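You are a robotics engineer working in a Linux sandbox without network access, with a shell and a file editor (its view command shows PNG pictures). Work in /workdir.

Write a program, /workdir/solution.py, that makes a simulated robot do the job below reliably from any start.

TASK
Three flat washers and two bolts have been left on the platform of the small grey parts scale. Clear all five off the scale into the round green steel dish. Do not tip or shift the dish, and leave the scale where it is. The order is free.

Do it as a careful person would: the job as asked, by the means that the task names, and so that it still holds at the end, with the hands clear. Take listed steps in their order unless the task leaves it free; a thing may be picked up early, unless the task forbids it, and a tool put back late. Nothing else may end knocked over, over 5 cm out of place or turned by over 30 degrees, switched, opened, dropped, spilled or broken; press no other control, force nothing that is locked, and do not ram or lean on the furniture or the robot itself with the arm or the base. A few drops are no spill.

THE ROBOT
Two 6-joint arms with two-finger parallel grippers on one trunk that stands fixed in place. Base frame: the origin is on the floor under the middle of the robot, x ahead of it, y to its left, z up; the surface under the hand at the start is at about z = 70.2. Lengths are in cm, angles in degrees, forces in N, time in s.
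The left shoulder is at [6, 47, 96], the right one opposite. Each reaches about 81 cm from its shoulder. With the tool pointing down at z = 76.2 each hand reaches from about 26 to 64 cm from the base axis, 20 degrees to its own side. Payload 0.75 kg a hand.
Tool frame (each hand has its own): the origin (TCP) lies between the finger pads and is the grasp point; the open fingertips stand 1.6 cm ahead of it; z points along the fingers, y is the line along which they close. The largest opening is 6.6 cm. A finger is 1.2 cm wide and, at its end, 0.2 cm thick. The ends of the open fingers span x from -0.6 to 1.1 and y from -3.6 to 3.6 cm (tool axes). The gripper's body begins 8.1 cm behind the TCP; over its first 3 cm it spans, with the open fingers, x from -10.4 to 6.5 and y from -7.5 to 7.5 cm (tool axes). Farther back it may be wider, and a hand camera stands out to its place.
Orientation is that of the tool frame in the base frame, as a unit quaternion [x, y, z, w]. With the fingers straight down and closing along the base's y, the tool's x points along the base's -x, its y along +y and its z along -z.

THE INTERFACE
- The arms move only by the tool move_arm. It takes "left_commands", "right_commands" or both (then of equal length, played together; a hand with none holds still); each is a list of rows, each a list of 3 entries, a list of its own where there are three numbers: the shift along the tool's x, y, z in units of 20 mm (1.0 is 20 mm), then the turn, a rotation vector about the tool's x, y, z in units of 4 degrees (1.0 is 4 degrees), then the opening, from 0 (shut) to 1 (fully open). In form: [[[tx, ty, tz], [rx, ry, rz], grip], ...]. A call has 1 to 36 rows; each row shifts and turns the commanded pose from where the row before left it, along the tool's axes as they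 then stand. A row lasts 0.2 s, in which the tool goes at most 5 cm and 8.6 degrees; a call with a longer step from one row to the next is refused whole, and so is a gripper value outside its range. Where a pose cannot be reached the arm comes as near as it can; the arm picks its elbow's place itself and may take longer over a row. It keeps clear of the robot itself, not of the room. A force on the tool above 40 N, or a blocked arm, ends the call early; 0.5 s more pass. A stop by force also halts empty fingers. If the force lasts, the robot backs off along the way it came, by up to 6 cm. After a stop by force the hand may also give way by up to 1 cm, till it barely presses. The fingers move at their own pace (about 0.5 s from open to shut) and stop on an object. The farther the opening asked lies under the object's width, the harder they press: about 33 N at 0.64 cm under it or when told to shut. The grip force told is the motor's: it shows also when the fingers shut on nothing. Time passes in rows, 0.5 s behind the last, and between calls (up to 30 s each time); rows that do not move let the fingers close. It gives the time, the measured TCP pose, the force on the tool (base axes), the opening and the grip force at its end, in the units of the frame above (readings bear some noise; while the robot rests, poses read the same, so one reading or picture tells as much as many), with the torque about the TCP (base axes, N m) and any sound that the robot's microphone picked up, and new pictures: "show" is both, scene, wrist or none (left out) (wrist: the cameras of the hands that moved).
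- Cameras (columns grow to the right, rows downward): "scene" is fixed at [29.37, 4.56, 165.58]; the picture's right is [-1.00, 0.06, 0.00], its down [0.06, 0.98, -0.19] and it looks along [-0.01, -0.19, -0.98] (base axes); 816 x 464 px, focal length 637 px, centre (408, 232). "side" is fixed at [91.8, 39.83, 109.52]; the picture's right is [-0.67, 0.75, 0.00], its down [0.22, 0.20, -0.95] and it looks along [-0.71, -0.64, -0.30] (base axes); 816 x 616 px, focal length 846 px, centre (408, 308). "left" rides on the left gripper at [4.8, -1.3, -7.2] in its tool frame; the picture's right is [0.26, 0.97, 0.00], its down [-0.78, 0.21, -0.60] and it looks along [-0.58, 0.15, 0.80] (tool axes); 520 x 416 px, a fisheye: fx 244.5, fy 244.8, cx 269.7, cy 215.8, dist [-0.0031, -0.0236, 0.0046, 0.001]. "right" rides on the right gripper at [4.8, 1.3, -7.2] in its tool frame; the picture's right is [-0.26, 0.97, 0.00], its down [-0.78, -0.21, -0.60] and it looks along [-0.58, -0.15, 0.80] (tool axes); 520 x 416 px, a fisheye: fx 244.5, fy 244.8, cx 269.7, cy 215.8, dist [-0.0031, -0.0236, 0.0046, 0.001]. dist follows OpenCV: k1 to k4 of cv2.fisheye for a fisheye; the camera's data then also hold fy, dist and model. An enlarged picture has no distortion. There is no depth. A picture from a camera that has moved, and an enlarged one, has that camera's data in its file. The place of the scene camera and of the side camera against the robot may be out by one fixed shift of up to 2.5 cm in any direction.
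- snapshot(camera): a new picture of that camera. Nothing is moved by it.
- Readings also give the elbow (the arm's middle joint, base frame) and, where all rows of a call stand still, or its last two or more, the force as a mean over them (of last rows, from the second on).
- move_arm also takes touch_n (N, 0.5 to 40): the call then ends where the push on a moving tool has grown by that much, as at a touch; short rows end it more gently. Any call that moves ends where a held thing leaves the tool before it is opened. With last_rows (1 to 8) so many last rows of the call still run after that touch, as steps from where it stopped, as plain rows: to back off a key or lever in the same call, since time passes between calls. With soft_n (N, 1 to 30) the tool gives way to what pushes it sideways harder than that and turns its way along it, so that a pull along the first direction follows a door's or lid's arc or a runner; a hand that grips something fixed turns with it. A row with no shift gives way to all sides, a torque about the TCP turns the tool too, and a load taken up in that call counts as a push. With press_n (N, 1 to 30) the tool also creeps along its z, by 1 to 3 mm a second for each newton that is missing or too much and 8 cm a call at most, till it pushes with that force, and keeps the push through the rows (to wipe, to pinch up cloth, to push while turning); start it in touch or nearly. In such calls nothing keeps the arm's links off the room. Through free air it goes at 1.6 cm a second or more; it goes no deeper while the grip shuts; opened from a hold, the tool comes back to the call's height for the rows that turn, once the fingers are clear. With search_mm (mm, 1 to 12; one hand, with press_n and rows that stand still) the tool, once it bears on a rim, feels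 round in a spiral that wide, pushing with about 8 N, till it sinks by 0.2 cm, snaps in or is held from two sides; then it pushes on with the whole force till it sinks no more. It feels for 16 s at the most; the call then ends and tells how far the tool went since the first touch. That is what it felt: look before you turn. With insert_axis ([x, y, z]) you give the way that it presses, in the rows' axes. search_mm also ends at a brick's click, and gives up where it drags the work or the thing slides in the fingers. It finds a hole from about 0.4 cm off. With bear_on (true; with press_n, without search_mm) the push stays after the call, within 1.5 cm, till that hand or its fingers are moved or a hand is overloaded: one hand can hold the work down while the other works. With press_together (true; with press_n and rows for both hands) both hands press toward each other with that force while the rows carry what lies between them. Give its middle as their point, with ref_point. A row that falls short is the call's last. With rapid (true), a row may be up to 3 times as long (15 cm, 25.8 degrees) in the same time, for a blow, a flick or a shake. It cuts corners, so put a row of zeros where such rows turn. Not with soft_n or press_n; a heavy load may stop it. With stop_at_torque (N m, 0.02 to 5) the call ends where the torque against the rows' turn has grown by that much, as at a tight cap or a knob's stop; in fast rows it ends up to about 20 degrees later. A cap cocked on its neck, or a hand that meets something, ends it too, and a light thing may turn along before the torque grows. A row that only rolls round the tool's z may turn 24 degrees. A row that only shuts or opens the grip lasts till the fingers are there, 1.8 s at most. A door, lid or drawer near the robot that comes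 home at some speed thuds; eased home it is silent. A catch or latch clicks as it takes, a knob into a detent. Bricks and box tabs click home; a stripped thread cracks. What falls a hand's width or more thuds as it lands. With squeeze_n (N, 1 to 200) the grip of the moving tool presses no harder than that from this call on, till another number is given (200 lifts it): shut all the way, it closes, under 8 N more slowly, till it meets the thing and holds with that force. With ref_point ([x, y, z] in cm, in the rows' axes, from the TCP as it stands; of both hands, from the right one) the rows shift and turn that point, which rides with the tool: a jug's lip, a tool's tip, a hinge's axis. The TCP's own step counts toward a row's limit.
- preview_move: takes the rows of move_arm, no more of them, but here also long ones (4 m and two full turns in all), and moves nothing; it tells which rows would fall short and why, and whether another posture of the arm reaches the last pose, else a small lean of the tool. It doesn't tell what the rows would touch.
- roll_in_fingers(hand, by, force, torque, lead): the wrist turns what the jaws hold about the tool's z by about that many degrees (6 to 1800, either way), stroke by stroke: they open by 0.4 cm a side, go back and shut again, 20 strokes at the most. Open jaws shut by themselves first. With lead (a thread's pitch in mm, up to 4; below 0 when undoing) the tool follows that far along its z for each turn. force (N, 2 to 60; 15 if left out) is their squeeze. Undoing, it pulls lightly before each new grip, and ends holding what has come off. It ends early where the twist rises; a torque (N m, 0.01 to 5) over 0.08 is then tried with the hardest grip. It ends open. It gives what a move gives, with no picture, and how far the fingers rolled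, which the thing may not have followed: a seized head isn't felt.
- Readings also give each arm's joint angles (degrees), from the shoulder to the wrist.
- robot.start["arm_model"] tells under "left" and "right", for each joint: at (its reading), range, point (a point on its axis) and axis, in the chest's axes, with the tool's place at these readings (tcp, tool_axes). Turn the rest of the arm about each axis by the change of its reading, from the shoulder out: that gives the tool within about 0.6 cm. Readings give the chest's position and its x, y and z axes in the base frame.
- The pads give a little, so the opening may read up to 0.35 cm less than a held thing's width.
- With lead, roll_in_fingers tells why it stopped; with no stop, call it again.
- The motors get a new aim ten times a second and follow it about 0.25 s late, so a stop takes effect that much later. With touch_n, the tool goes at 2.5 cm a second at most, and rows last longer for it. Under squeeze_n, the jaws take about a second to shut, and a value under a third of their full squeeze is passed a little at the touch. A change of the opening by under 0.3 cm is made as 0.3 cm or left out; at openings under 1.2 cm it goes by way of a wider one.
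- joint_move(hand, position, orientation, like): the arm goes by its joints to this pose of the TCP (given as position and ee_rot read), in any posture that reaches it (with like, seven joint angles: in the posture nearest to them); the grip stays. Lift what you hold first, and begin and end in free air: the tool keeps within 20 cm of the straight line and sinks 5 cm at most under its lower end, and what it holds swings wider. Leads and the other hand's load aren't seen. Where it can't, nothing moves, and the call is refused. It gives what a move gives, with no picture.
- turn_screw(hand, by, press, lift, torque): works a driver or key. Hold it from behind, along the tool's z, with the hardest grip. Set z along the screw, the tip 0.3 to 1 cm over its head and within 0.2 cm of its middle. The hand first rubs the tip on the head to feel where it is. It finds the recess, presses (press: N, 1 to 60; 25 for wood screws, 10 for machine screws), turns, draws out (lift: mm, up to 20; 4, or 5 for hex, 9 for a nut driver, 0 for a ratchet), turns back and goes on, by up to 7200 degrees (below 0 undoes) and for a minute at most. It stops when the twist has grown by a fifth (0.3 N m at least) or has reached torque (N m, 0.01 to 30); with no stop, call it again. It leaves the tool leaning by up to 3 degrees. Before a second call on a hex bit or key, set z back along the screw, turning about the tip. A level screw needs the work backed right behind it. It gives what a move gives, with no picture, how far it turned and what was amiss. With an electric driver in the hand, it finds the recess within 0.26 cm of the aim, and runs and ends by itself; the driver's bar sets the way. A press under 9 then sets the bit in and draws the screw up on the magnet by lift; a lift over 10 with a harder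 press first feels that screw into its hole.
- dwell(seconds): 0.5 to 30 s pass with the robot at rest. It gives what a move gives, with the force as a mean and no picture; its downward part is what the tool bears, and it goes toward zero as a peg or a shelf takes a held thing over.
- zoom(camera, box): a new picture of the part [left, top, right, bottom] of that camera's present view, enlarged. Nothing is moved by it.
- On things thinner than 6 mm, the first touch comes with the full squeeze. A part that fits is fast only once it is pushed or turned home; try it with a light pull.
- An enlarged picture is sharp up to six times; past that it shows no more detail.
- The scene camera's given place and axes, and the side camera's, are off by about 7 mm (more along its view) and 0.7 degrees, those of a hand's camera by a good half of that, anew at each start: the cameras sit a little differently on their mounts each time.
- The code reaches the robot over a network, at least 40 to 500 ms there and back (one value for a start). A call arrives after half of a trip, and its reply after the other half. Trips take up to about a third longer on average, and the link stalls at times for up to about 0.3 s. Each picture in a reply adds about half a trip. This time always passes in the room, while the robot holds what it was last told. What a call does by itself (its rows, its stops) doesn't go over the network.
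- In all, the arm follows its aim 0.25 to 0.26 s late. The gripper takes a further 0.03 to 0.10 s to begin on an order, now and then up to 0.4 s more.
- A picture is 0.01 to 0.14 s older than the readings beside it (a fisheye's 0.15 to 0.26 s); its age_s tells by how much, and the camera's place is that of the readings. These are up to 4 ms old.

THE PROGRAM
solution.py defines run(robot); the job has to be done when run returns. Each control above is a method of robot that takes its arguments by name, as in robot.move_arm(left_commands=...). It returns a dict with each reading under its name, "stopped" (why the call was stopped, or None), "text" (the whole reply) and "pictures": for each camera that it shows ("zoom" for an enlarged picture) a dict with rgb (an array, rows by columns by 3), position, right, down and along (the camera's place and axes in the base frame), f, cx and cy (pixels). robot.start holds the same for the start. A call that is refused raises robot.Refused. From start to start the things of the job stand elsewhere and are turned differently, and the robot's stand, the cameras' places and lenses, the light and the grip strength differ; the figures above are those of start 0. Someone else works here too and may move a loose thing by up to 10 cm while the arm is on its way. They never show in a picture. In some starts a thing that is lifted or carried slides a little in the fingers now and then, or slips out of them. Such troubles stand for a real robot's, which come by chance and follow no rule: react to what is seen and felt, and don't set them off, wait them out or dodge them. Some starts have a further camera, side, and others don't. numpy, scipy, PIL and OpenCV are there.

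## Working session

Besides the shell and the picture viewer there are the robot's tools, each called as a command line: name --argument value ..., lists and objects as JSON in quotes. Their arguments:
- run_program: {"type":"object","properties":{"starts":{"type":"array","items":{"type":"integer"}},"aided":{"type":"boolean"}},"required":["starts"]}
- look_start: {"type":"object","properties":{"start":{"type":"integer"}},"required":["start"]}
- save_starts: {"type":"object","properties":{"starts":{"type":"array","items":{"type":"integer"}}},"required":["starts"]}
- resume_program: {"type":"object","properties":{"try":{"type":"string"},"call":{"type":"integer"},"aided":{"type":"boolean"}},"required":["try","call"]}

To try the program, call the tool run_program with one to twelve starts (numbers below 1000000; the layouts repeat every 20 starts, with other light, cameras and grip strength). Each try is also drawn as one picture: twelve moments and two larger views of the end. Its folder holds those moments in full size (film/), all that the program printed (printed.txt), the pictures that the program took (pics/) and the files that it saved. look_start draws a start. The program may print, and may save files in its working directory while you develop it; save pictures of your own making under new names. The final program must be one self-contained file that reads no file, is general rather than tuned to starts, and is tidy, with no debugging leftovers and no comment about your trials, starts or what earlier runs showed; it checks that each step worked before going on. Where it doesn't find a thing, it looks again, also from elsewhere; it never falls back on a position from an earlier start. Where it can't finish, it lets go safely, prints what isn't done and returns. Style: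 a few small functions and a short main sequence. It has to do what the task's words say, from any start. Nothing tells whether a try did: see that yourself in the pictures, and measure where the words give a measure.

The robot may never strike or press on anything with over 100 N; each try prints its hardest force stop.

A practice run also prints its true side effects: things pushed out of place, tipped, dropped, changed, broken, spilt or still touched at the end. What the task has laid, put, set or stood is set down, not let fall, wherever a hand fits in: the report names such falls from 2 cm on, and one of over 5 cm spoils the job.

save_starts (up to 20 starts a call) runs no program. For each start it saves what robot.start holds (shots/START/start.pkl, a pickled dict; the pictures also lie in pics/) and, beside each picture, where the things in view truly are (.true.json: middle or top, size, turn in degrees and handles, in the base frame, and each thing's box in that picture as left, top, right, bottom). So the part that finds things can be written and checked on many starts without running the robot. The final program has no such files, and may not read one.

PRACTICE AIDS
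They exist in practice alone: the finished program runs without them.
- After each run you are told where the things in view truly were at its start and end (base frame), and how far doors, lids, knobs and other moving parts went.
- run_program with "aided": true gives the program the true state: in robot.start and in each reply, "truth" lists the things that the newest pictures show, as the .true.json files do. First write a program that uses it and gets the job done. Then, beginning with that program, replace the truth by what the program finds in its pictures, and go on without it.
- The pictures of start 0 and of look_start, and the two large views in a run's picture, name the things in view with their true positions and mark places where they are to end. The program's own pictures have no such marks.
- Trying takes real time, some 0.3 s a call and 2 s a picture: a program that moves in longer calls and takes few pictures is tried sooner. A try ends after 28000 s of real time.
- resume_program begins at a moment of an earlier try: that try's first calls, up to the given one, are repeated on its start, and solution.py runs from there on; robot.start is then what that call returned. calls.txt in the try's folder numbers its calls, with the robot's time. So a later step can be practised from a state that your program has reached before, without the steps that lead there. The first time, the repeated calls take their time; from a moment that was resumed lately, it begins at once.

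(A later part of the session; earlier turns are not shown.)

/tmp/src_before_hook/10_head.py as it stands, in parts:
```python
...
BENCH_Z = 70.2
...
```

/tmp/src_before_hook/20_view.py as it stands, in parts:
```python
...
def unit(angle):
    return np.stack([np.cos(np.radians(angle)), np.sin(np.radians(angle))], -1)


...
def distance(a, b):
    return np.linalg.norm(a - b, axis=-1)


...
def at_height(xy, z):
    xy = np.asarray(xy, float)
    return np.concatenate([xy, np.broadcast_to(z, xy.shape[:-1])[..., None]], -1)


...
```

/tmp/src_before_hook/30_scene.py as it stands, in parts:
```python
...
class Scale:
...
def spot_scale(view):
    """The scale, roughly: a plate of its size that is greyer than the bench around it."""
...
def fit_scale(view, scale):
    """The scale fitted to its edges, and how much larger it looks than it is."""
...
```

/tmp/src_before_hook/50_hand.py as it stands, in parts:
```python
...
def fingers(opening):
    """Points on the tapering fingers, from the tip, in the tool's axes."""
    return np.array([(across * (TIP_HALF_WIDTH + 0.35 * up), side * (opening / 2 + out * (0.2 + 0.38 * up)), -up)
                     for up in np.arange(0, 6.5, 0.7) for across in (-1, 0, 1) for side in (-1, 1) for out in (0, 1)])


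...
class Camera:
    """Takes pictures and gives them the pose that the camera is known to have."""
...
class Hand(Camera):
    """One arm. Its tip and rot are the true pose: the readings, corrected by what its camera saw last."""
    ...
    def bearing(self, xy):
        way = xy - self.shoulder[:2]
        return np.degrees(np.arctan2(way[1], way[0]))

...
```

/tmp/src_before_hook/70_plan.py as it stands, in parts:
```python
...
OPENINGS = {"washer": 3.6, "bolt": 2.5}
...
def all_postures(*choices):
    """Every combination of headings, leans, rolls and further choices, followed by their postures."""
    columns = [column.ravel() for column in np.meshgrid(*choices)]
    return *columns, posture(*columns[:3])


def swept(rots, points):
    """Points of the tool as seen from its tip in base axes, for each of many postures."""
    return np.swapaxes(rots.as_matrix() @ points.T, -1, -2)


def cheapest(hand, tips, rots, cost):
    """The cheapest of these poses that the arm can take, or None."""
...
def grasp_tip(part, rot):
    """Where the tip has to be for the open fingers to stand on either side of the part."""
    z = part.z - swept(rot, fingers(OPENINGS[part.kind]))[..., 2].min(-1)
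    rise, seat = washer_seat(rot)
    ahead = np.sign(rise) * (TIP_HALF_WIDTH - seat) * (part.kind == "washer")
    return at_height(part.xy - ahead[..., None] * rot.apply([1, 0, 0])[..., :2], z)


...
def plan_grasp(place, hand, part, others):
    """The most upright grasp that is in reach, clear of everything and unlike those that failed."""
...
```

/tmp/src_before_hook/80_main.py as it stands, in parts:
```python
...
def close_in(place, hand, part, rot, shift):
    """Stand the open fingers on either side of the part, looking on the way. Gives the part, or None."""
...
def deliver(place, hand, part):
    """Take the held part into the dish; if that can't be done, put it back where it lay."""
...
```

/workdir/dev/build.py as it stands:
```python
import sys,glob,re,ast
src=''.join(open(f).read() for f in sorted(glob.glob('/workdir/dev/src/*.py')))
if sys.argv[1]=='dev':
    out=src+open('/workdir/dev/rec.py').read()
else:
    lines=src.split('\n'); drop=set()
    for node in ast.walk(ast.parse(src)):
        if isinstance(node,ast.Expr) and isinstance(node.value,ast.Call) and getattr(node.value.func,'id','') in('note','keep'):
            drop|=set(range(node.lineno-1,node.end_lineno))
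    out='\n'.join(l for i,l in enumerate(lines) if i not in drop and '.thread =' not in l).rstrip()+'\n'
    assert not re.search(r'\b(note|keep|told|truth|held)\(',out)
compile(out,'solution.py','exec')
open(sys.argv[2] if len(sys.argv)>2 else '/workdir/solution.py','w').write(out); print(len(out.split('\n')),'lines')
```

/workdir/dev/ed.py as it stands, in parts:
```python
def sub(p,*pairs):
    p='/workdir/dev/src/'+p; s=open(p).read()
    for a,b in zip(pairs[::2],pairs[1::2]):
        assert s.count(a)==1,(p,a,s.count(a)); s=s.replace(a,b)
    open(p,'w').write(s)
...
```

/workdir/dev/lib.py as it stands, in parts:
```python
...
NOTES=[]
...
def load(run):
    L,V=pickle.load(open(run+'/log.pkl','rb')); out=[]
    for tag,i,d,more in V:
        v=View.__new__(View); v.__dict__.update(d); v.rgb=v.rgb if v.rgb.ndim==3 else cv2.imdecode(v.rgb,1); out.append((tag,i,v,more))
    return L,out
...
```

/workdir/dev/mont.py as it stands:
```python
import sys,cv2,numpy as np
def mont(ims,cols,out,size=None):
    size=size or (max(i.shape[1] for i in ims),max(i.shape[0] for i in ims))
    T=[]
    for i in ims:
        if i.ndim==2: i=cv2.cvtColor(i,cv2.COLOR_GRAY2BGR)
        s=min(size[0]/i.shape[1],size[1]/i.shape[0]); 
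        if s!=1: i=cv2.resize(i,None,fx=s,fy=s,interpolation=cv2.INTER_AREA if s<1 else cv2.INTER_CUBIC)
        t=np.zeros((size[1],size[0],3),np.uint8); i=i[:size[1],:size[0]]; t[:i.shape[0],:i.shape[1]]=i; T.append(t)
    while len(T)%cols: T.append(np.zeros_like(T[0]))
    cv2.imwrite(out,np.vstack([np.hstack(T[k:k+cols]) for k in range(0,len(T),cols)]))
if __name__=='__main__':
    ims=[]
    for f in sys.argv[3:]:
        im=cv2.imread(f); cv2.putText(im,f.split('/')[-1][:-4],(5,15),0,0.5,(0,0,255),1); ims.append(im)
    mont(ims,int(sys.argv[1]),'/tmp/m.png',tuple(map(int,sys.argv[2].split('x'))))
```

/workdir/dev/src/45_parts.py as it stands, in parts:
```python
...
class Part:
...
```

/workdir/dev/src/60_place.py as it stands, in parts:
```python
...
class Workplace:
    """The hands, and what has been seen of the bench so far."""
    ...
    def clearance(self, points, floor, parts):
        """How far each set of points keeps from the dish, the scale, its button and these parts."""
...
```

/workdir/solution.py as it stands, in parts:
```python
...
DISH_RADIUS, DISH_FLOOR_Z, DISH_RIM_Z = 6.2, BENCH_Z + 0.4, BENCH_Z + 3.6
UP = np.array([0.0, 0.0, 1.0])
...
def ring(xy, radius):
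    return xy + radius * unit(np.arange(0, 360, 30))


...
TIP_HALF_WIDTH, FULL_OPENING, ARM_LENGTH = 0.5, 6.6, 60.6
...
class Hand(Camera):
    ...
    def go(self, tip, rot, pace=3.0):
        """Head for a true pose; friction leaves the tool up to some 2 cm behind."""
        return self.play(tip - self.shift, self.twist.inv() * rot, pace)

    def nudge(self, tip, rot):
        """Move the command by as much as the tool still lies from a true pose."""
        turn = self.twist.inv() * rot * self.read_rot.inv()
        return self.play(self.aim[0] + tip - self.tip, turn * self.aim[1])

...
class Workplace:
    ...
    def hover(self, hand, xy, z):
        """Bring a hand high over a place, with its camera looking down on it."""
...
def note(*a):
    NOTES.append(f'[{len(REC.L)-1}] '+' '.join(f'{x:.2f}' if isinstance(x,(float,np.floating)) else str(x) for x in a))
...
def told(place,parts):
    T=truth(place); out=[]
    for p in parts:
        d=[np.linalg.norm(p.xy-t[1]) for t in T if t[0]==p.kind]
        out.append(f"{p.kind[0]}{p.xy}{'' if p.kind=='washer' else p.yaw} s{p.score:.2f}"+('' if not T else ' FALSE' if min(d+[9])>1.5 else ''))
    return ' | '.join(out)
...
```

```bash
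cd /workdir/dev && cat src/70_plan.py src/80_main.py; cat rec.py resume.py drop2.py s.sh; cat t_plan2.py lib.py
```

```text
# ---------------------------------------------------------------- choosing poses

OPENINGS = {"washer": 3.6, "bolt": 2.5}
HELD_WIDTHS = {"washer": 2 * WASHER_RADII[0], "bolt": 2 * SHANK_RADIUS}
RELEASE_GAP = 0.8
GRIPPER_BODY = np.array([(x, side * y, -10) for x, y in ((-10.8, 3), (-3, 7.5), (2.5, 7.5), (6, 2))
                         for side in (-1, 1)])
ROBOT_FRONT_X = 19.0                              # the gripper's body keeps ahead of this, in the base frame


@dataclass
class Plan:
    hand: Hand
    tip: np.ndarray
    rot: Rotation
    cost: float


def all_postures(*choices):
    """Every combination of headings, leans, rolls and further choices, followed by their postures."""
    columns = [column.ravel() for column in np.meshgrid(*choices)]
    return *columns, posture(*columns[:3])


def swept(rots, points):
    """Points of the tool as seen from its tip in base axes, for each of many postures."""
    return np.swapaxes(rots.as_matrix() @ points.T, -1, -2)


def cheapest(hand, tips, rots, cost):
    """The cheapest of these poses that the arm can take, or None."""
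    rear = (tips - hand.shift)[:, 0] + swept(rots, GRIPPER_BODY)[..., 0].min(-1)
    cost = np.where(hand.reaches(tips, rots), cost + 30 * np.maximum(ROBOT_FRONT_X - rear, 0), np.inf)
    for _ in range(8):
        best = cost.argmin()
        if np.isinf(cost[best]):
            break
        if hand.can_take(tips[best], rots[best]):
            note('plan', hand.name, tips[best], angles(rots[best]), cost[best], 'near', rear[best])
            return Plan(hand, tips[best], rots[best], cost[best])
        cost[(rots * rots[best].inv()).magnitude() < np.radians(10)] = np.inf
    return None


def washer_seat(rot):
    """The slope of the fingers' ends, and how far from their lower corner a washer's middle belongs."""
    rise = -rot.apply([1, 0, 0])[..., 2]
    return rise, np.minimum(TIP_HALF_WIDTH, 0.07 / np.maximum(np.abs(rise), 1e-3))


def grasp_tip(part, rot):
    """Where the tip has to be for the open fingers to stand on either side of the part."""
    z = part.z - swept(rot, fingers(OPENINGS[part.kind]))[..., 2].min(-1)
    rise, seat = washer_seat(rot)
    ahead = np.sign(rise) * (TIP_HALF_WIDTH - seat) * (part.kind == "washer")
    return at_height(part.xy - ahead[..., None] * rot.apply([1, 0, 0])[..., :2], z)


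def grasp_choices(part, bearing):
    """Headings, postures, shifts from the part's middle and costs of all the ways to close on it."""
    leans = np.arange(-20, 42, 2)
    if part.kind == "washer":
        heading, lean, _, along, aside, rots = all_postures(
            bearing + np.arange(-100, 101, 10), leans, [0], [-0.3, 0, 0.3], [-0.3, 0, 0.3])
        cost = np.abs(along) * (130 + 10 * np.abs(lean)) + 60 * np.abs(aside)
    else:
        heading, lean, roll, along, aside, rots = all_postures(
            part.yaw + np.array([-10, 0, 10, 170, 180, 190]), leans[::2], np.arange(-24, 25, 6),
            [-1.2, 0, 1.2], [-0.6, 0, 0.6])
        cost = 1.5 * angle_between(heading, part.yaw, 180) + 1.5 * np.abs(roll) + 30 * np.hypot(along / 2, aside)
    shifts = along[:, None] * unit(heading) + aside[:, None] * unit(heading + 90)
    return heading, rots, at_height(shifts, 0), cost + np.abs(lean)


def plan_grasp(place, hand, part, others):
    """The most upright grasp that is in reach, clear of everything and unlike those that failed."""
    bearing = hand.bearing(part.xy)
    heading, rots, shifts, cost = grasp_choices(part, bearing)
    tips = grasp_tip(part, rots) + shifts
    points = tips[:, None] + swept(rots, fingers(OPENINGS[part.kind]))
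    cost += 0.1 * angle_between(heading, bearing) + 90 * np.maximum(0.8 - place.clearance(points, part.z, others), 0)
    cost[(angle_between(heading, bearing) > 110) | (place.clearance(points, part.z, []) < 0.25)] = np.inf
    for tried in place.tries_at(part):
        if tried and tried.hand is hand:
            cost += 20 * ((rots * tried.rot.inv()).magnitude() < np.radians(25))
    return cheapest(hand, tips, rots, cost)


def load_of(part, tip, rot):
    """The part's outline in the tool's axes, once jaws at this pose have closed and centred it."""
    load = rot.inv().apply(part.outline() - tip)
    return load - [0, load[:, 1].mean(), 0]


def plan_release(place, hand, part, load, rot):
    """A pose near rot that sets the load down about level on a free part of the dish's floor, clear of its wall."""
    _, lean, roll, rots = all_postures(hand.bearing(place.dish) + np.arange(-75, 76, 15),
                                       np.arange(-16, 41, 8), np.arange(-24, 25, 8))
    offsets = swept(rots, np.concatenate([load, fingers(HELD_WIDTHS[part.kind] + RELEASE_GAP)]))
    hang = -offsets[..., 2].min(-1)
    below_rim = offsets[..., 2] + hang[:, None] < DISH_RIM_Z - DISH_FLOOR_Z + 0.5
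    awkward = 25 * hang + 0.3 * np.hypot(lean, roll) + 0.1 * np.degrees((rots * rot.inv()).magnitude())
    tips, costs = [], []
    for spot in np.concatenate([[(0, 0)], ring(0, 1.0)[::2], ring(0, 1.8)]):
        z = (place.dish_relief(place.dish + spot + offsets[..., :2]) - offsets[..., 2]).max(-1)
        to_wall = DISH_RADIUS - (np.linalg.norm(spot + offsets[..., :2], axis=-1) * below_rim).max(-1)
        tips.append(at_height(np.tile(place.dish + spot, (len(z), 1)), z + 0.7))
        costs.append(awkward + 40 * (z - DISH_FLOOR_Z - hang) + 100 * np.maximum(1.6 - to_wall, 0) - np.hypot(*spot))
    return cheapest(hand, np.concatenate(tips), Rotation.concatenate([rots] * len(tips)), np.concatenate(costs))


def effort(place, part, grasp):
    """What a grasp costs together with the release that follows from it."""
    release = plan_release(place, grasp.hand, part, load_of(part, grasp.tip, grasp.rot), grasp.rot)
    return grasp.cost + release.cost / 2 if release else np.inf


# ---------------------------------------------------------------- the job

def next_part(place):
    """The part to fetch next, washers first, and the others in sight; None when no look shows one."""
    for parts in place.search():
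        fresh = [part for part in parts if len(place.tries_at(part)) < 4]
        if fresh:
            part = min(fresh, key=lambda part: (len(place.tries_at(part)), part.kind == "bolt", -part.score))
            return part, [other for other in parts if other is not part]
    return None, []


def look_again(place, hand, part, half=5.0):
    """The part as the hand sees it now, or None if it isn't there, and its neighbours."""
    seen = place.parts_seen(hand, part.xy, part.z, half)
    same = [other for other in seen if other.kind == part.kind and distance(other.xy, part.xy) < 1.5
            and angle_between(other.yaw, part.yaw, 180) < 15]
    found = max(same, key=lambda other: other.score, default=None)
    return found, [other for other in seen if other is not found]


def check_washer(place, hand, part):
    """A last look from close by: the washer, as it was if the fingers hide it, or None if it has moved."""
    if part.kind != "washer":
        return part
    found, others = look_again(place, hand, part, 3.0)
    return found if found or others else part


def close_in(place, hand, part, rot, shift):
    """Stand the open fingers on either side of the part, looking on the way. Gives the part, or None."""
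    hand.opening = OPENINGS[part.kind]
    if not hand.go(grasp_tip(part, rot) + shift + 8 * UP, rot):
        return None
    hand.find_itself(place.bench)
    part = look_again(place, hand, part)[0] or part
    if not hand.go(grasp_tip(part, rot) + shift + 3.5 * UP, rot):
        return None
    part = look_again(place, hand, part)[0]
    if part is None or not hand.nudge(grasp_tip(part, rot) + shift + UP, rot):
        return None
    part = check_washer(place, hand, part)
    if part is None or not hand.touch_down(grasp_tip(part, rot) + shift, rot):
        return None
    return check_washer(place, hand, part)


def well_seated(hand, part, miss):
    """Whether fingers that stand so far from their aim would still close well on the part."""
    along, across, _ = np.abs(hand.rot.inv().apply(miss))
    note('SEAT', hand.rot.inv().apply(miss), washer_seat(hand.rot)[1])
    return part.kind == "bolt" or (along < 0.05 + 0.55 * washer_seat(hand.rot)[1] and across < 0.45)


def holds(hand, part):
    return hand.opening == 0 and -0.4 < hand.width - HELD_WIDTHS[part.kind] < 0.05


def choose_grasp(place, part, others):
    """The better hand's plan, made anew after a look from above, and the part as seen then."""
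    plans = [plan for hand in place.hands if (plan := plan_grasp(place, hand, part, others))]
    if not plans:
        return None, part
    hand = min(plans, key=lambda plan: effort(place, part, plan)).hand
    place.hover(hand, part.xy, part.z)
    seen, neighbours = look_again(place, hand, part, 9.0)
    return plan_grasp(place, hand, seen or part, others + neighbours), seen or part


def grasp(place, part, others):
    """Close a hand on the part. Gives the hand and the part as it was last seen, or None if that failed."""
    note('==== GRASP', told(place, [part]))
    plan, part = choose_grasp(place, part, others)
    place.tries.append((part.xy, plan))
    if plan is None:
        return None
    hand, shift = plan.hand, plan.tip - grasp_tip(part, plan.rot)
    allowance = -0.45 * plan.rot.apply(UP)[:2]    # leaning fingers slide on a little as they touch down
    for _ in range(4):
        part = close_in(place, hand, part, plan.rot, shift + at_height(allowance, 0))
        if part is None:
            break
        miss = grasp_tip(part, hand.rot) + shift - hand.tip
        if well_seated(hand, part, miss):
            if hand.grip(0) and holds(hand, part):
                return hand, part
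            hand.grip(OPENINGS[part.kind])
            break
        allowance += np.clip(miss[:2] / 2, -0.2, 0.2)
    return None


def release(hand, tip, rot):
    """Lower the load to this pose, let go and rise. True if the hand got there still holding it."""
    arrived = hand.go(tip + 1.0 * UP, rot, 1.0) and hand.nudge(tip, rot) and hand.ease() and hand.width > 0.5
    note('RELEASE', hand.tip - tip, held())
    hand.grip(max(hand.width + RELEASE_GAP, 1.5))
    hand.rise()
    hand.grip(FULL_OPENING)
    return arrived


def over_dish(place, hand, part, load):
    """Carry the load over the dish and see that the dish is there. Gives the pose for the release, or None."""
    for _ in range(3):
        plan, expected = plan_release(place, hand, part, load, hand.rot), place.dish
        if plan is None or not hand.carry(load, plan.tip[:2], plan.rot) or not holds(hand, part):
            break
        hand.find_itself(place.bench)
        if place.find_dish(hand):
            if distance(place.dish, expected) < 1:
                return plan.tip + at_height(place.dish - expected, 0), plan.rot
        elif not place.find_dish(place.scene):
            break
    return None


def deliver(place, hand, part):
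    """Take the held part into the dish; if that can't be done, put it back where it lay."""
    tip, rot = hand.tip, hand.rot
    load = load_of(part, tip, rot)
    pose = over_dish(place, hand, part, load)
    if pose:
        arrived = release(hand, *pose)
        if arrived and place.find_dish(hand) and place.floor_at(pose[0][:2]) == DISH_FLOOR_Z:
            place.delivered[part.kind] += 1
        place.look_into_dish(hand)
    elif holds(hand, part):
        hand.carry(load, tip[:2], rot)
        release(hand, tip + 0.3 * UP, rot)
    else:
        place.park_hands()
        place.look_into_dish(place.scene)


def run(robot):
    place = Workplace(robot)
    for _ in range(24):
        if not place.find_scale_and_dish():
            print("The scale or the dish could not be found.")
            break
        part, others = next_part(place)
        if part is None:
            break
        held_part = grasp(place, part, others)
        if held_part:
            deliver(place, *held_part)
    place.park_hands()
    for kind, count in place.missing().items():
        print(f"Not done: {count} of the {WANTED[kind]} {kind}s not seen in the dish.")
import pickle, time, traceback
class Rec:
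    def __init__(s,robot):
        s._r=robot; s.start=robot.start; s.Refused=robot.Refused; s.L=[('start',{},robot.start,'')]; s.tag=''; s.last=robot.start; s.T=robot.start.get('truth',[])
    def __getattr__(s,name):
        def f(**k):
            o=getattr(s._r,name)(**k); s.L.append((name,k,o,s.tag)); s.last=o
            if o.get('truth'): s.T=o['truth']
            return o
        return f
REC=None; NOTES=[]; VIEWS=[]
np.set_printoptions(precision=2,suppress=True,linewidth=200)
def note(*a):
    NOTES.append(f'[{len(REC.L)-1}] '+' '.join(f'{x:.2f}' if isinstance(x,(float,np.floating)) else str(x) for x in a))
def keep(tag,view,*more):
    d=dict(view.__dict__); d['rgb']=cv2.imencode('.jpg',d['rgb'],[cv2.IMWRITE_JPEG_QUALITY,97])[1]
    VIEWS.append((tag,len(REC.L)-1,d,more))
def angles(rot):
    h,r,l=rot.as_euler('ZXY',degrees=True); return np.round([h,(180-l+180)%360-180,r])
def truth(place):
    S=[t for t in REC.start.get('truth',[]) if t['name']=='parts scale']
    if not S: return []
    S=S[0]; dy=(place.scale.yaw-S['yaw']+90)%180-90
    return [(t['name'],place.scale.xy+turned(np.array(t['centre'][:2])-S['centre'][:2],dy),t['foot_top_z'][0],t.get('yaw',0)+dy) for t in REC.T if t['name'] in('washer','bolt','washer dish')]
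def told(place,parts):
    T=truth(place); out=[]
    for p in parts:
        d=[np.linalg.norm(p.xy-t[1]) for t in T if t[0]==p.kind]
        out.append(f"{p.kind[0]}{p.xy}{'' if p.kind=='washer' else p.yaw} s{p.score:.2f}"+('' if not T else ' FALSE' if min(d+[9])>1.5 else ''))
    return ' | '.join(out)
def held():
    return ''
_run=run
def run(robot):
    global REC
    REC=Rec(robot); t0=time.time()
    try: _run(REC)
    except Exception: note(traceback.format_exc()); raise
    finally:
        note('real time',time.time()-t0,'cpu',time.process_time())
        open('notes.txt','w').write('\n'.join(NOTES)+'\n')
        for n,k,o,t in REC.L:
            if n!='start' and 'pictures' in o: o['pictures']={c:{a:b for a,b in p.items() if a!='rgb'} for c,p in o['pictures'].items()}
        pickle.dump((REC.L,VIEWS),open('log.pkl','wb'))
_run2=run
class Shim:
    def __init__(s,r):
        s._r=r; s.start=dict(r.start); s.Refused=r.Refused
        s.start['pictures']={c:r.snapshot(camera=c)['pictures'][c] for c in('scene','left','right')}
        s.start['arm_model']={'left': {'point': [[6.0, 47.0, -4.8], [6.0, 47.0, 0.0], [6.0, 47.0, 0.0], [14.9, 35.66, 26.98], [27.23, 19.95, 27.88], [33.4, 12.09, 28.33], [33.33, 12.21, 17.85]]}, 'right': {'point': [[6.0, -47.0, -4.81], [6.0, -47.0, 0.0], [6.0, -47.0, 0.0], [17.56, -39.98, 27.43], [34.5, -29.71, 24.68], [42.97, -24.57, 23.31], [42.88, -24.65, 12.84]]}}
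    def __getattr__(s,n): return getattr(s._r,n)
def run(robot): _run2(Shim(robot))
_go=Hand.go; _deliver=deliver; DROP={'n':0,'on':False,'washer':0,'bolt':0}
def deliver(place,hand,part):
    rng=np.random.default_rng(int(abs(place.scale.xy[0])*1000)+DROP['n']); DROP['n']+=1
    DROP[part.kind]+=1; k=DROP[part.kind]
    on=part.z==SCALE_Z and k<=(2 if part.kind=='washer' else 1)
    rim=(k==1) if part.kind=='washer' else rng.random()<0.6
    DROP.update(on=on,place=place,rim=rim,gap=rng.uniform(-1,1)*(1.2 if part.kind=='washer' else 2.2))
    _deliver(place,hand,part); DROP['on']=False
def go(self,tip,rot,pace=3.0):
    if DROP['on'] and self.opening==0:
        P=DROP['place']
        for s in np.linspace(0,1,30):
            q=self.tip[:2]+s*(tip[:2]-self.tip[:2])
            if (distance(q,P.dish)-DISH_RADIUS<DROP['gap']-0.5) if DROP['rim'] else (P.scale.distance(q)>DROP['gap']+0.5):
                _go(self,at_height(q,tip[2]),rot,pace)
                DROP['on']=False; note('!DROP','rim' if DROP['rim'] else 'edge',distance(self.tip[:2],P.dish)-DISH_RADIUS if DROP['rim'] else P.scale.distance(self.tip[:2])); self.grip(self.width+1); self.grip(0); return False
    return _go(self,tip,rot,pace)
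Hand.go=go
python3 /workdir/dev/summ.py "$@" | sed -E 's/ [rl]\[[-0-9. ]*\]c[0-9.]+ t\[[^]]*\] S/ S/2g; s/STOPPED stopped in row [0-9]+ \((left|right) hand\): the held thing left the tool; the commanded pose is now the measured one \[\]/SLIP/' | cut -c1-230
exec(open('t_plan.py').read().split("pl=mk('../runs/011")[0])
def best(pl,p,oth=[]):
    P=[x for x in (plan_grasp(pl,h,p,oth) for h in pl.hands) if x]
    if not P: return 'NONE'
    P=min(P,key=lambda x:x.cost); pts=(P.tip+P.rot.apply(fingers(OPENINGS[p.kind])))[None]
    h,r,l=P.rot.as_euler('ZXY',degrees=True)
    return f"{P.hand.name[0]} h{h:.0f} l{(180-l+180)%360-180:.0f} r{r:.0f} sh{(P.tip-grasp_tip(p,P.rot))[:2].round(1)} c{P.cost:.0f} cl{pl.clearance(pts,p.z,oth)[0]:.2f}"
if __name__=='__main__':
    t=time.time()
    pl=mk('../runs/011_start13',13); print('wedge',best(pl,Part('bolt',np.array([40.3,0.57]),BENCH_Z,1,60)),time.time()-t)
    pl=mk('../runs/010_start9',9); print('pair',best(pl,Part('bolt',np.array([56.17,-0.66]),SCALE_Z,1,16),[Part('bolt',np.array([53.8,-4.0]),SCALE_Z,1,22)]))
    pl=mk('../runs/016_start66',6); print('under',best(pl,Part('washer',np.array([39.16,-11.43]),BENCH_Z,1)))
    pl=mk('../runs/016_start67',7); print('propped',best(pl,Part('bolt',np.array([31.89,-14.92]),BENCH_Z,1,8)))
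    pl=mk('../runs/016_start65',5); pl.scale=Scale(np.array([48.86,-0.92]),29.9); print('edge',best(pl,Part('washer',np.array([38.18,-1.86]),BENCH_Z,1)))
    pl=mk('../runs/016_start64',4)
    for a in(-60,-20,20):
        for r in(1.2,1.6,2.0,2.5): print('washer at dish',a,r,best(pl,Part('washer',pl.dish+(6.2+r)*unit(a),BENCH_Z,1)))
    for a in(-40,10):
      for gap in(0,0.4,0.8):
        for s in(-2.5,-1,0.5,2.5):
            p=Part('bolt',pl.dish+6.7*unit(a)+s*unit(a+90),BENCH_Z,1,a+90)
            while min(distance(m,pl.dish)-r for m,r,_ in p.discs())<6.2+gap: p.xy=p.xy+0.05*unit(a)
            print('bolt at dish',a,gap,s,best(pl,p))
import glob,os,sys,pickle,json
D=os.path.dirname(os.path.abspath(__file__))
NOTES=[]
def note(*a): NOTES.append(a)
def keep(*a): pass
for f in sorted(glob.glob(D+'/src/*.py')): exec(compile(open(f).read(),f,'exec'))
from mont import mont
np.set_printoptions(precision=2,suppress=True,linewidth=200)
def bgr(x): return np.ascontiguousarray(np.clip(x,0,255).astype(np.uint8)[...,::-1])
def load(run):
    L,V=pickle.load(open(run+'/log.pkl','rb')); out=[]
    for tag,i,d,more in V:
        v=View.__new__(View); v.__dict__.update(d); v.rgb=v.rgb if v.rgb.ndim==3 else cv2.imdecode(v.rgb,1); out.append((tag,i,v,more))
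    return L,out
def lab(im,t): cv2.putText(im,str(t),(4,16),0,0.55,(0,0,255),1,cv2.LINE_AA); return im
```

```bash
cd /workdir/dev && python3 build.py final && cat t_plan.py t_half.py | head -60; ls ../runs | tail -30; sed -n 235,262p ../runs/030_start5072/calls.txt | cut -c1-160; ls ../runs/030_start5072
```

```text
1037 lines
from lib import *
import lib,time
class R:
    def __init__(s,n): s.start=pickle.load(open(f'../shots/{n}/start.pkl','rb'))
    def preview_move(s,**k): return {'text':''}
lib.angles=lambda r:np.round(r.as_euler('ZXY',degrees=True))
def mk(run,n):
    L,V=load(run); m=[x for x in V if x[0]=='parts'][-1][3]
    pl=Workplace.__new__(Workplace); r=R(n); pl.hands=[Hand(r,'left'),Hand(r,'right')]; pl.scale=Scale(*m[3]); pl.dish=[x[1] for x in m[5] if x[0]=='washer dish'][0]; pl.tries=[]; pl.in_dish=[]
    return pl
def show(pl,p,oth):
    for h in pl.hands:
        t=time.time(); P=plan_grasp(pl,h,p,oth)
        print(h.name,P and (lib.angles(P.rot),P.tip-grasp_tip(p,P.rot),round(P.cost,1)),round(time.time()-t,2),'edge',pl.scale.distance(p.xy))
pl=mk('../runs/011_start13',13); show(pl,Part('bolt',np.array([40.3,0.57]),BENCH_Z,1,60),[])
pl=mk('../runs/010_start9',9); show(pl,Part('bolt',np.array([56.17,-0.66]),SCALE_Z,1,16),[Part('bolt',np.array([53.8,-4.0]),SCALE_Z,1,22)])
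pl=mk('../runs/010_start11',11); show(pl,Part('bolt',np.array([46.74,-10.5]),SCALE_Z,1,32),[Part('bolt',np.array([49.2,-7.5]),SCALE_Z,1,20)])
from lib import *
WASHER_LEAST=0.3
for run in sys.argv[1:]:
    L,V=load(run); del L
    for t,i,v,m in V:
        if t=='parts' and m[1]==BENCH_Z:
            sc=Scale(*m[3]); W=washers_in(v,m[0],m[1],m[2],sc); T=[x[1] for x in m[5] if x[0]=='washer']
            out=[f"{w.xy} s{w.score:.2f} d{sc.distance(w.xy):.2f}"+(' FALSE' if min([distance(w.xy,x) for x in T]+[9])>1.2 else '') for w in W if sc.distance(w.xy)<2.5]
            if out: print(run[-11:],i,v.position.round(),' | '.join(out))
021_start205
021_start226
021_start247
021_start268
021_start289
021_start310
021_start331
022_start1008
022_start2013
022_start3017
022_start352
022_start373
022_start394
022_start4002
022_start415
022_start436
022_start457
022_start478
022_start499
023_start1008
023_start394
023_start457
030_start1008
030_start5027
030_start5037
030_start5072
030_start5084
030_start5093
030_start5208
030_start5228
235 235.3 s move_arm
236 236.5 s move_arm
237 237.4 s move_arm
238 240.2 s move_arm
239 242.2 s move_arm
240 244.2 s move_arm
241 244.2 s snapshot
242 244.4 s zoom
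243 247.1 s move_arm
244 250.3 s move_arm
245 250.4 s snapshot
246 250.6 s zoom
247 250.7 s snapshot
248 250.9 s zoom
249 256.6 s move_arm
250 256.6 s snapshot
251 257.4 s zoom
252 263.2 s move_arm
253 267.4 s move_arm
254 267.4 s snapshot
255 268.2 s zoom
256 274.3 s move_arm
257 274.4 s zoom
258 278.9 s move_arm
259 279.0 s snapshot
260 279.7 s zoom
261 284.2 s move_arm
262 288.3 s move_arm
calls.txt
film
film.png
log.pkl
notes.txt
pics
printed.txt
solution.py
```

```bash
cd /workdir/dev && cat > t_hook.py <<'EOF'
from lib import *
import lib,time
class R:
    def __init__(s,n): s.start=pickle.load(open(f'../shots/{n}/start.pkl','rb'))
    def preview_move(s,**k): return {'text':''}
lib.angles=lambda r:np.round(r.as_euler('ZXY',degrees=True))
def mk(n):
    T=json.load(open(sorted(glob.glob(f'../shots/{n}/pics/*scene.true.json'))[0]))
    T=T if isinstance(T,list) else T.get('things',T)
    S=[t for t in T if t['name']=='parts scale'][0]; Dh=[t for t in T if t['name']=='washer dish'][0]
    pl=Workplace.__new__(Workplace); r=R(n); pl.hands=[Hand(r,'left'),Hand(r,'right')]
    pl.dish=np.array(Dh['centre'][:2]); pl.tries=[]; pl.in_dish=[]
    cam=Camera(r,'scene'); sc=spot_scale(cam.frame); sc,_=fit_scale(cam.frame,sc)
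    dy=(sc.yaw-S['yaw']+45)%90-45
    pl.scale=Scale(np.array(S['centre'][:2]),sc.yaw-dy)
    return pl
def edge_spots(pl,d):
    out=[]
    b=np.degrees(np.arctan2(*(pl.dish-pl.scale.xy)[::-1]))
    for a in (-35,-15,0,15,35):
        r=5
        while pl.scale.distance(pl.scale.xy+r*unit(b+a))<d: r+=0.02
        out.append(pl.scale.xy+r*unit(b+a))
    return out
def hookplan(place,hand,part,opening):
    heading,lean,roll,rots=all_postures(hand.bearing(part.xy)+np.arange(-100,101,10),np.r_[-24:-11:6,12:37:6],np.arange(-30,31,6))
    pts=swept(rots,fingers(opening)); low=pts[np.arange(len(pts)),pts[...,2].argmin(-1)]
    T=[];C=[];P=[]
    for way in range(0,360,20):
        pull=1.5*unit(way)
        gain=place.scale.distance(part.xy+pull)-place.scale.distance(part.xy)
        if gain<0.9: continue
        tips=at_height(part.xy+0.15*pull,part.z)-low
        p=tips[:,None]+pts
        cl=np.minimum(place.clearance(p,part.z,[]),place.clearance(p+at_height(pull,0),part.z,[]))
        c=np.hypot(lean,roll)+90*np.maximum(0.8-cl,0)-10*gain; c[cl<0.2]=np.inf
        T.append(tips);C.append(c)
    return cheapest(hand,np.concatenate(T),Rotation.concatenate([rots]*len(T)),np.concatenate(C))
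if __name__=='__main__':
  for n in range(0,20,1):
    pl=mk(n); line=f'{n} scale {pl.scale.xy} dish {pl.dish} gap {pl.scale.distance(pl.dish)-6.2:.1f} '
    for d in (0.2,0.7,1.1):
        line+=f' | d{d} '
        for xy in edge_spots(pl,d):
            p=Part('washer',xy,BENCH_Z,1)
            line+=('G' if d>0.6 and any(plan_grasp(pl,h,p,[]) for h in pl.hands) else '-')+('c' if any(hookplan(pl,h,p,0) for h in pl.hands) else '-')+('o' if any(hookplan(pl,h,p,6.6) for h in pl.hands) else '-')+' '
            NOTES.clear()
    print(line,flush=True)
EOF
ls ../shots/0/pics; timeout 560 python3 t_hook.py
```

```text
000_left.json
000_left.png
000_left.true.json
000_right.json
000_right.png
000_right.true.json
000_scene.json
000_scene.png
000_scene.true.json
000_side.json
000_side.png
000_side.true.json
0 scale [50.7 -8.9] dish [30.1 -0.8] gap 4.7  | d0.2 --o --o --o --o --o  | d0.7 Gco Gco -co Gco -co  | d1.1 Gco Gco Gco Gco Gco 
1 scale [50.5 -7.3] dish [25.5  8.3] gap 12.1  | d0.2 --o --o --o --o --o  | d0.7 Gco Gco -co Gco Gco  | d1.1 Gco Gco Gco Gco Gco 
2 scale [ 50.6 -16. ] dish [26.1  4.7] gap 13.0  | d0.2 --o --o --o --o --o  | d0.7 Gco Gco Gco -co Gco  | d1.1 Gco Gco Gco Gco Gco 
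3 scale [56.1 -9.7] dish [32.2  3.1] gap 9.5  | d0.2 --o --o --o --o --o  | d0.7 -co Gco -co Gco Gco  | d1.1 Gco Gco Gco Gco Gco 
4 scale [51.9 -8.7] dish [26.1 -4.6] gap 7.7  | d0.2 --o --o --o --o --o  | d0.7 -co Gco Gco Gco Gco  | d1.1 Gco Gco Gco Gco Gco 
5 scale [49.6 -1. ] dish [25.2  3.1] gap 6.2  | d0.2 --o --o --o --o --o  | d0.7 Gco Gco -co -co Gco  | d1.1 Gco Gco Gco Gco Gco 
6 scale [ 46.6 -12.3] dish [ 26.5 -11. ] gap 4.6  | d0.2 --o --o --o --o --o  | d0.7 Gco -co -co -co Gco  | d1.1 Gco Gco Gco Gco Gco 
7 scale [ 41.6 -20.5] dish [ 22.6 -13.1] gap 4.0  | d0.2 --o --o --o --o --o  | d0.7 Gco -co -co -co Gco  | d1.1 Gco Gco Gco Gco Gco 
8 scale [56.7 -9.1] dish [24.6  7.2] gap 18.9  | d0.2 --o --o --o --o --o  | d0.7 Gco Gco Gco -co Gco  | d1.1 Gco Gco Gco Gco Gco 
9 scale [55.5 -7. ] dish [ 29.6 -14. ] gap 12.2  | d0.2 --o --o --o --o --o  | d0.7 Gco Gco -co -co Gco  | d1.1 Gco Gco Gco Gco Gco 
10 scale [51.4 -0.6] dish [24.5 -6.7] gap 12.8  | d0.2 --o --o --o --o --o  | d0.7 Gco Gco Gco Gco -co  | d1.1 Gco Gco Gco Gco Gco 
11 scale [ 49.2 -14. ] dish [ 25.8 -11.3] gap 6.7  | d0.2 --o --o --o --o --o  | d0.7 Gco Gco -co -co Gco  | d1.1 Gco Gco Gco Gco Gco 
12 scale [52.9 -3.1] dish [30.  -2.5] gap 5.7  | d0.2 --o --o --o --o --o  | d0.7 Gco Gco -co Gco Gco  | d1.1 Gco Gco Gco Gco Gco 
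13 scale [46.7 -8.6] dish [25.5  7.2] gap 10.9  | d0.2 --o --o --o --o --o  | d0.7 Gco -co -co Gco Gco  | d1.1 Gco Gco Gco Gco Gco 
14 scale [56.4  2. ] dish [25.2 14.4] gap 17.8  | d0.2 --o --o --o --o --o  | d0.7 Gco -co Gco Gco Gco  | d1.1 Gco Gco Gco Gco Gco 
15 scale [44.  3.] dish [25.8 15.8] gap 4.2  | d0.2 --o --o --o --o --o  | d0.7 -co Gco -co -co Gco  | d1.1 Gco Gco Gco Gco Gco 
16 scale [44. -2.] dish [25.5 -4.6] gap 3.9  | d0.2 --o --o --o --o --o  | d0.7 Gco -co -co -co Gco  | d1.1 Gco Gco Gco Gco Gco 
17 scale [49.7 -4.5] dish [25.7 -1. ] gap 9.4  | d0.2 --o --o --o --o --o  | d0.7 -co Gco Gco Gco Gco  | d1.1 Gco Gco Gco Gco Gco 
18 scale [ 49.1 -12.6] dish [24.7 -1.9] gap 7.6  | d0.2 --o --o --o --o --o  | d0.7 Gco -co Gco Gco -co  | d1.1 Gco Gco Gco Gco Gco 
19 scale [44.2 -3.2] dish [22.6 -0.7] gap 3.0  | d0.2 --o --o --o --o --o  | d0.7 -co -co -co -co -co  | d1.1 Gco -co -co Gco Gco 
```

```bash
cd /workdir/dev && cp -r src /tmp/src_before_hook2 && python3 - <<'EOF'
from ed import *
sub('70_plan.py','''def load_of(part, tip, rot):''','''def way_out(place, part):
    """The short pull that leaves a washer the most room from the scale and the dish."""
    spots = ring(part.xy, 1.5)
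    room = np.minimum(place.scale.distance(spots), distance(spots, place.dish) - DISH_RADIUS - 1)
    return spots[room.argmax()] - part.xy


def plan_hook(place, hand, part, pull):
    """A tilted pose that has the lowest corner of the wide open fingers in a washer's hole, with room to pull."""
    _, lean, roll, rots = all_postures(hand.bearing(part.xy) + np.arange(-100, 101, 10),
                                       [-24, -18, 18, 24, 30, 36], np.arange(-30, 31, 3))
    offsets = swept(rots, fingers(FULL_OPENING))
    tips = at_height(part.xy + pull / 5, part.z) - offsets[np.arange(len(rots)), offsets[..., 2].argmin(-1)]
    room = np.minimum(*[place.clearance(tips[:, None] + offsets + way, part.z, []) for way in (0, at_height(pull, 0))])
    cost = np.hypot(lean, roll) + 90 * np.maximum(0.8 - room, 0)
    return cheapest(hand, tips, rots, np.where((room > 0.15) & (np.abs(roll) > 5), cost, np.inf))


def load_of(part, tip, rot):''')
sub('80_main.py','''    hand.opening = OPENINGS[part.kind]
    if not hand.go(grasp_tip(part, rot) + shift + 8 * UP, rot):''','''    if not hand.go(grasp_tip(part, rot) + shift + 8 * UP, rot):''',
'''    allowance = -0.45''','''    hand.opening = OPENINGS[part.kind]
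    allowance = -0.45''',
'''def release(hand, tip, rot):''','''def hook_out(place, part):
    """Drag a washer away from the platform's edge by its hole, so that the fingers can get around it."""
    pull = way_out(place, part)
    plans = [plan for hand in place.hands if (plan := plan_hook(place, hand, part, pull))]
    note('==== HOOK', told(place, [part]), pull, place.scale.distance(part.xy))
    if plans:
        plan = min(plans, key=lambda plan: plan.cost)
        hand, shift = plan.hand, plan.tip - grasp_tip(part, plan.rot)
        place.hover(hand, part.xy, part.z)
        hand.opening = FULL_OPENING
        if close_in(place, hand, part, plan.rot, shift):
            note('HOOKED', hand.tip - plan.tip)
            goal = hand.tip + at_height(pull, -0.4)
            hand.nudge(goal, plan.rot)
            note('PULLED', hand.tip - goal)


def release(hand, tip, rot):''',
'''            deliver(place, *held_part)
''','''            deliver(place, *held_part)
        elif part.kind == "washer" and part.z == BENCH_Z and place.scale.distance(part.xy) < 1.5:
            hook_out(place, part)
''')
EOF
python3 build.py dev && cat resume.py >> ../solution.py
```

```text
1141 lines
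```

resume_program --try "030_start5072" --call 244 --aided true

```text
start 5072: the program ran to its end; ended at 609 s after 211 calls; force stops 0; side effects: none; picture: runs/031_start5072/film.png
truly, at the start (base frame, cm): bolt middle [52.0, 3.2, 72.9], turned 26.0 degrees; washer dish middle [30.0, -2.5, 72.0], turned -108.0 degrees; bolt middle [55.6, -4.0, 72.9], turned 26.0 degrees; washer middle [45.3, 0.9, 72.1], turned -64.0 degrees; washer middle [47.5, -3.6, 72.1], turned -64.0 degrees; washer middle [49.8, -8.0, 72.1], turned -64.0 degrees; parts scale middle [52.9, -3.1, 71.1], turned 26.0 degrees; spark plugs carton middle [61.5, 27.5, 72.9], turned -99.0 degrees; fuel bottle cap middle [65.0, -30.0, 88.6], turned -90.0 degrees; parts scale tare button middle [61.7, -8.4, 72.1], slid to -0.0 (shut 0.0, open 0.2); right tool box latch middle [61.8, 43.8, 76.4], turned to 0.0 degrees (shut 0.0, open 60.0); fuel bottle middle [65.0, -30.0, 79.7], turned -90.0 degrees
truly, at the end (base frame, cm): bolt middle [31.3, -1.9, 71.7], turned 4.0 degrees; washer dish middle [30.0, -2.5, 72.0], turned -108.0 degrees; bolt middle [30.5, -3.4, 71.5], turned 0.0 degrees; washer middle [30.8, -3.8, 70.7], turned -68.0 degrees; washer middle [31.0, -1.9, 70.9], turned -63.0 degrees; washer middle [45.7, -7.9, 70.3], turned -75.0 degrees; parts scale middle [52.9, -3.1, 71.1], turned 27.0 degrees; crimper anvil middle [56.9, 69.4, 81.9], slid to -0.0 (shut 0.0, open 1.1); fuel bottle cap middle [65.0, -30.0, 88.6], turned -90.0 degrees; right tool box latch middle [61.8, 43.8, 76.4], turned to 0.0 degrees (shut 0.0, open 60.0); rubber mallet middle [44.4, 65.3, 73.2], turned -126.0 degrees; crimper jaws middle [53.3, 68.9, 72.8], turned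 to -0.0 degrees (shut 0.0, open 6.0); hose clips carton middle [61.5, -60.5, 73.7], turned -76.0 degrees; fuel bottle middle [65.0, -30.0, 79.7], turned -90.0 degrees; funnel middle [67.0, -44.0, 75.2], turned -90.0 degrees
truly, parts that move: parts scale tare button slides from 0 (shut) to 2 (open) mm: -0 at the start, -0 to -0 on the way, -0 at the end; right tool box latch turns from 0 (shut) to 60 (open) degrees: 0 at the start, 0 to 0 on the way, 0 at the end; crimper anvil slides from 0 (shut) to 11 (open) mm: -0 at the start, -0 to -0 on the way, -0 at the end; crimper jaws turns from 0 (shut) to 6 (open) degrees: -0 at the start, -0 to -0 on the way, -0 at the end; left tool box latch turns from 0 (shut) to 60 (open) degrees: 0 at the start, 0 to 0 on the way, 0 at the end
Not done: 3 of the 3 washers not seen in the dish.
```

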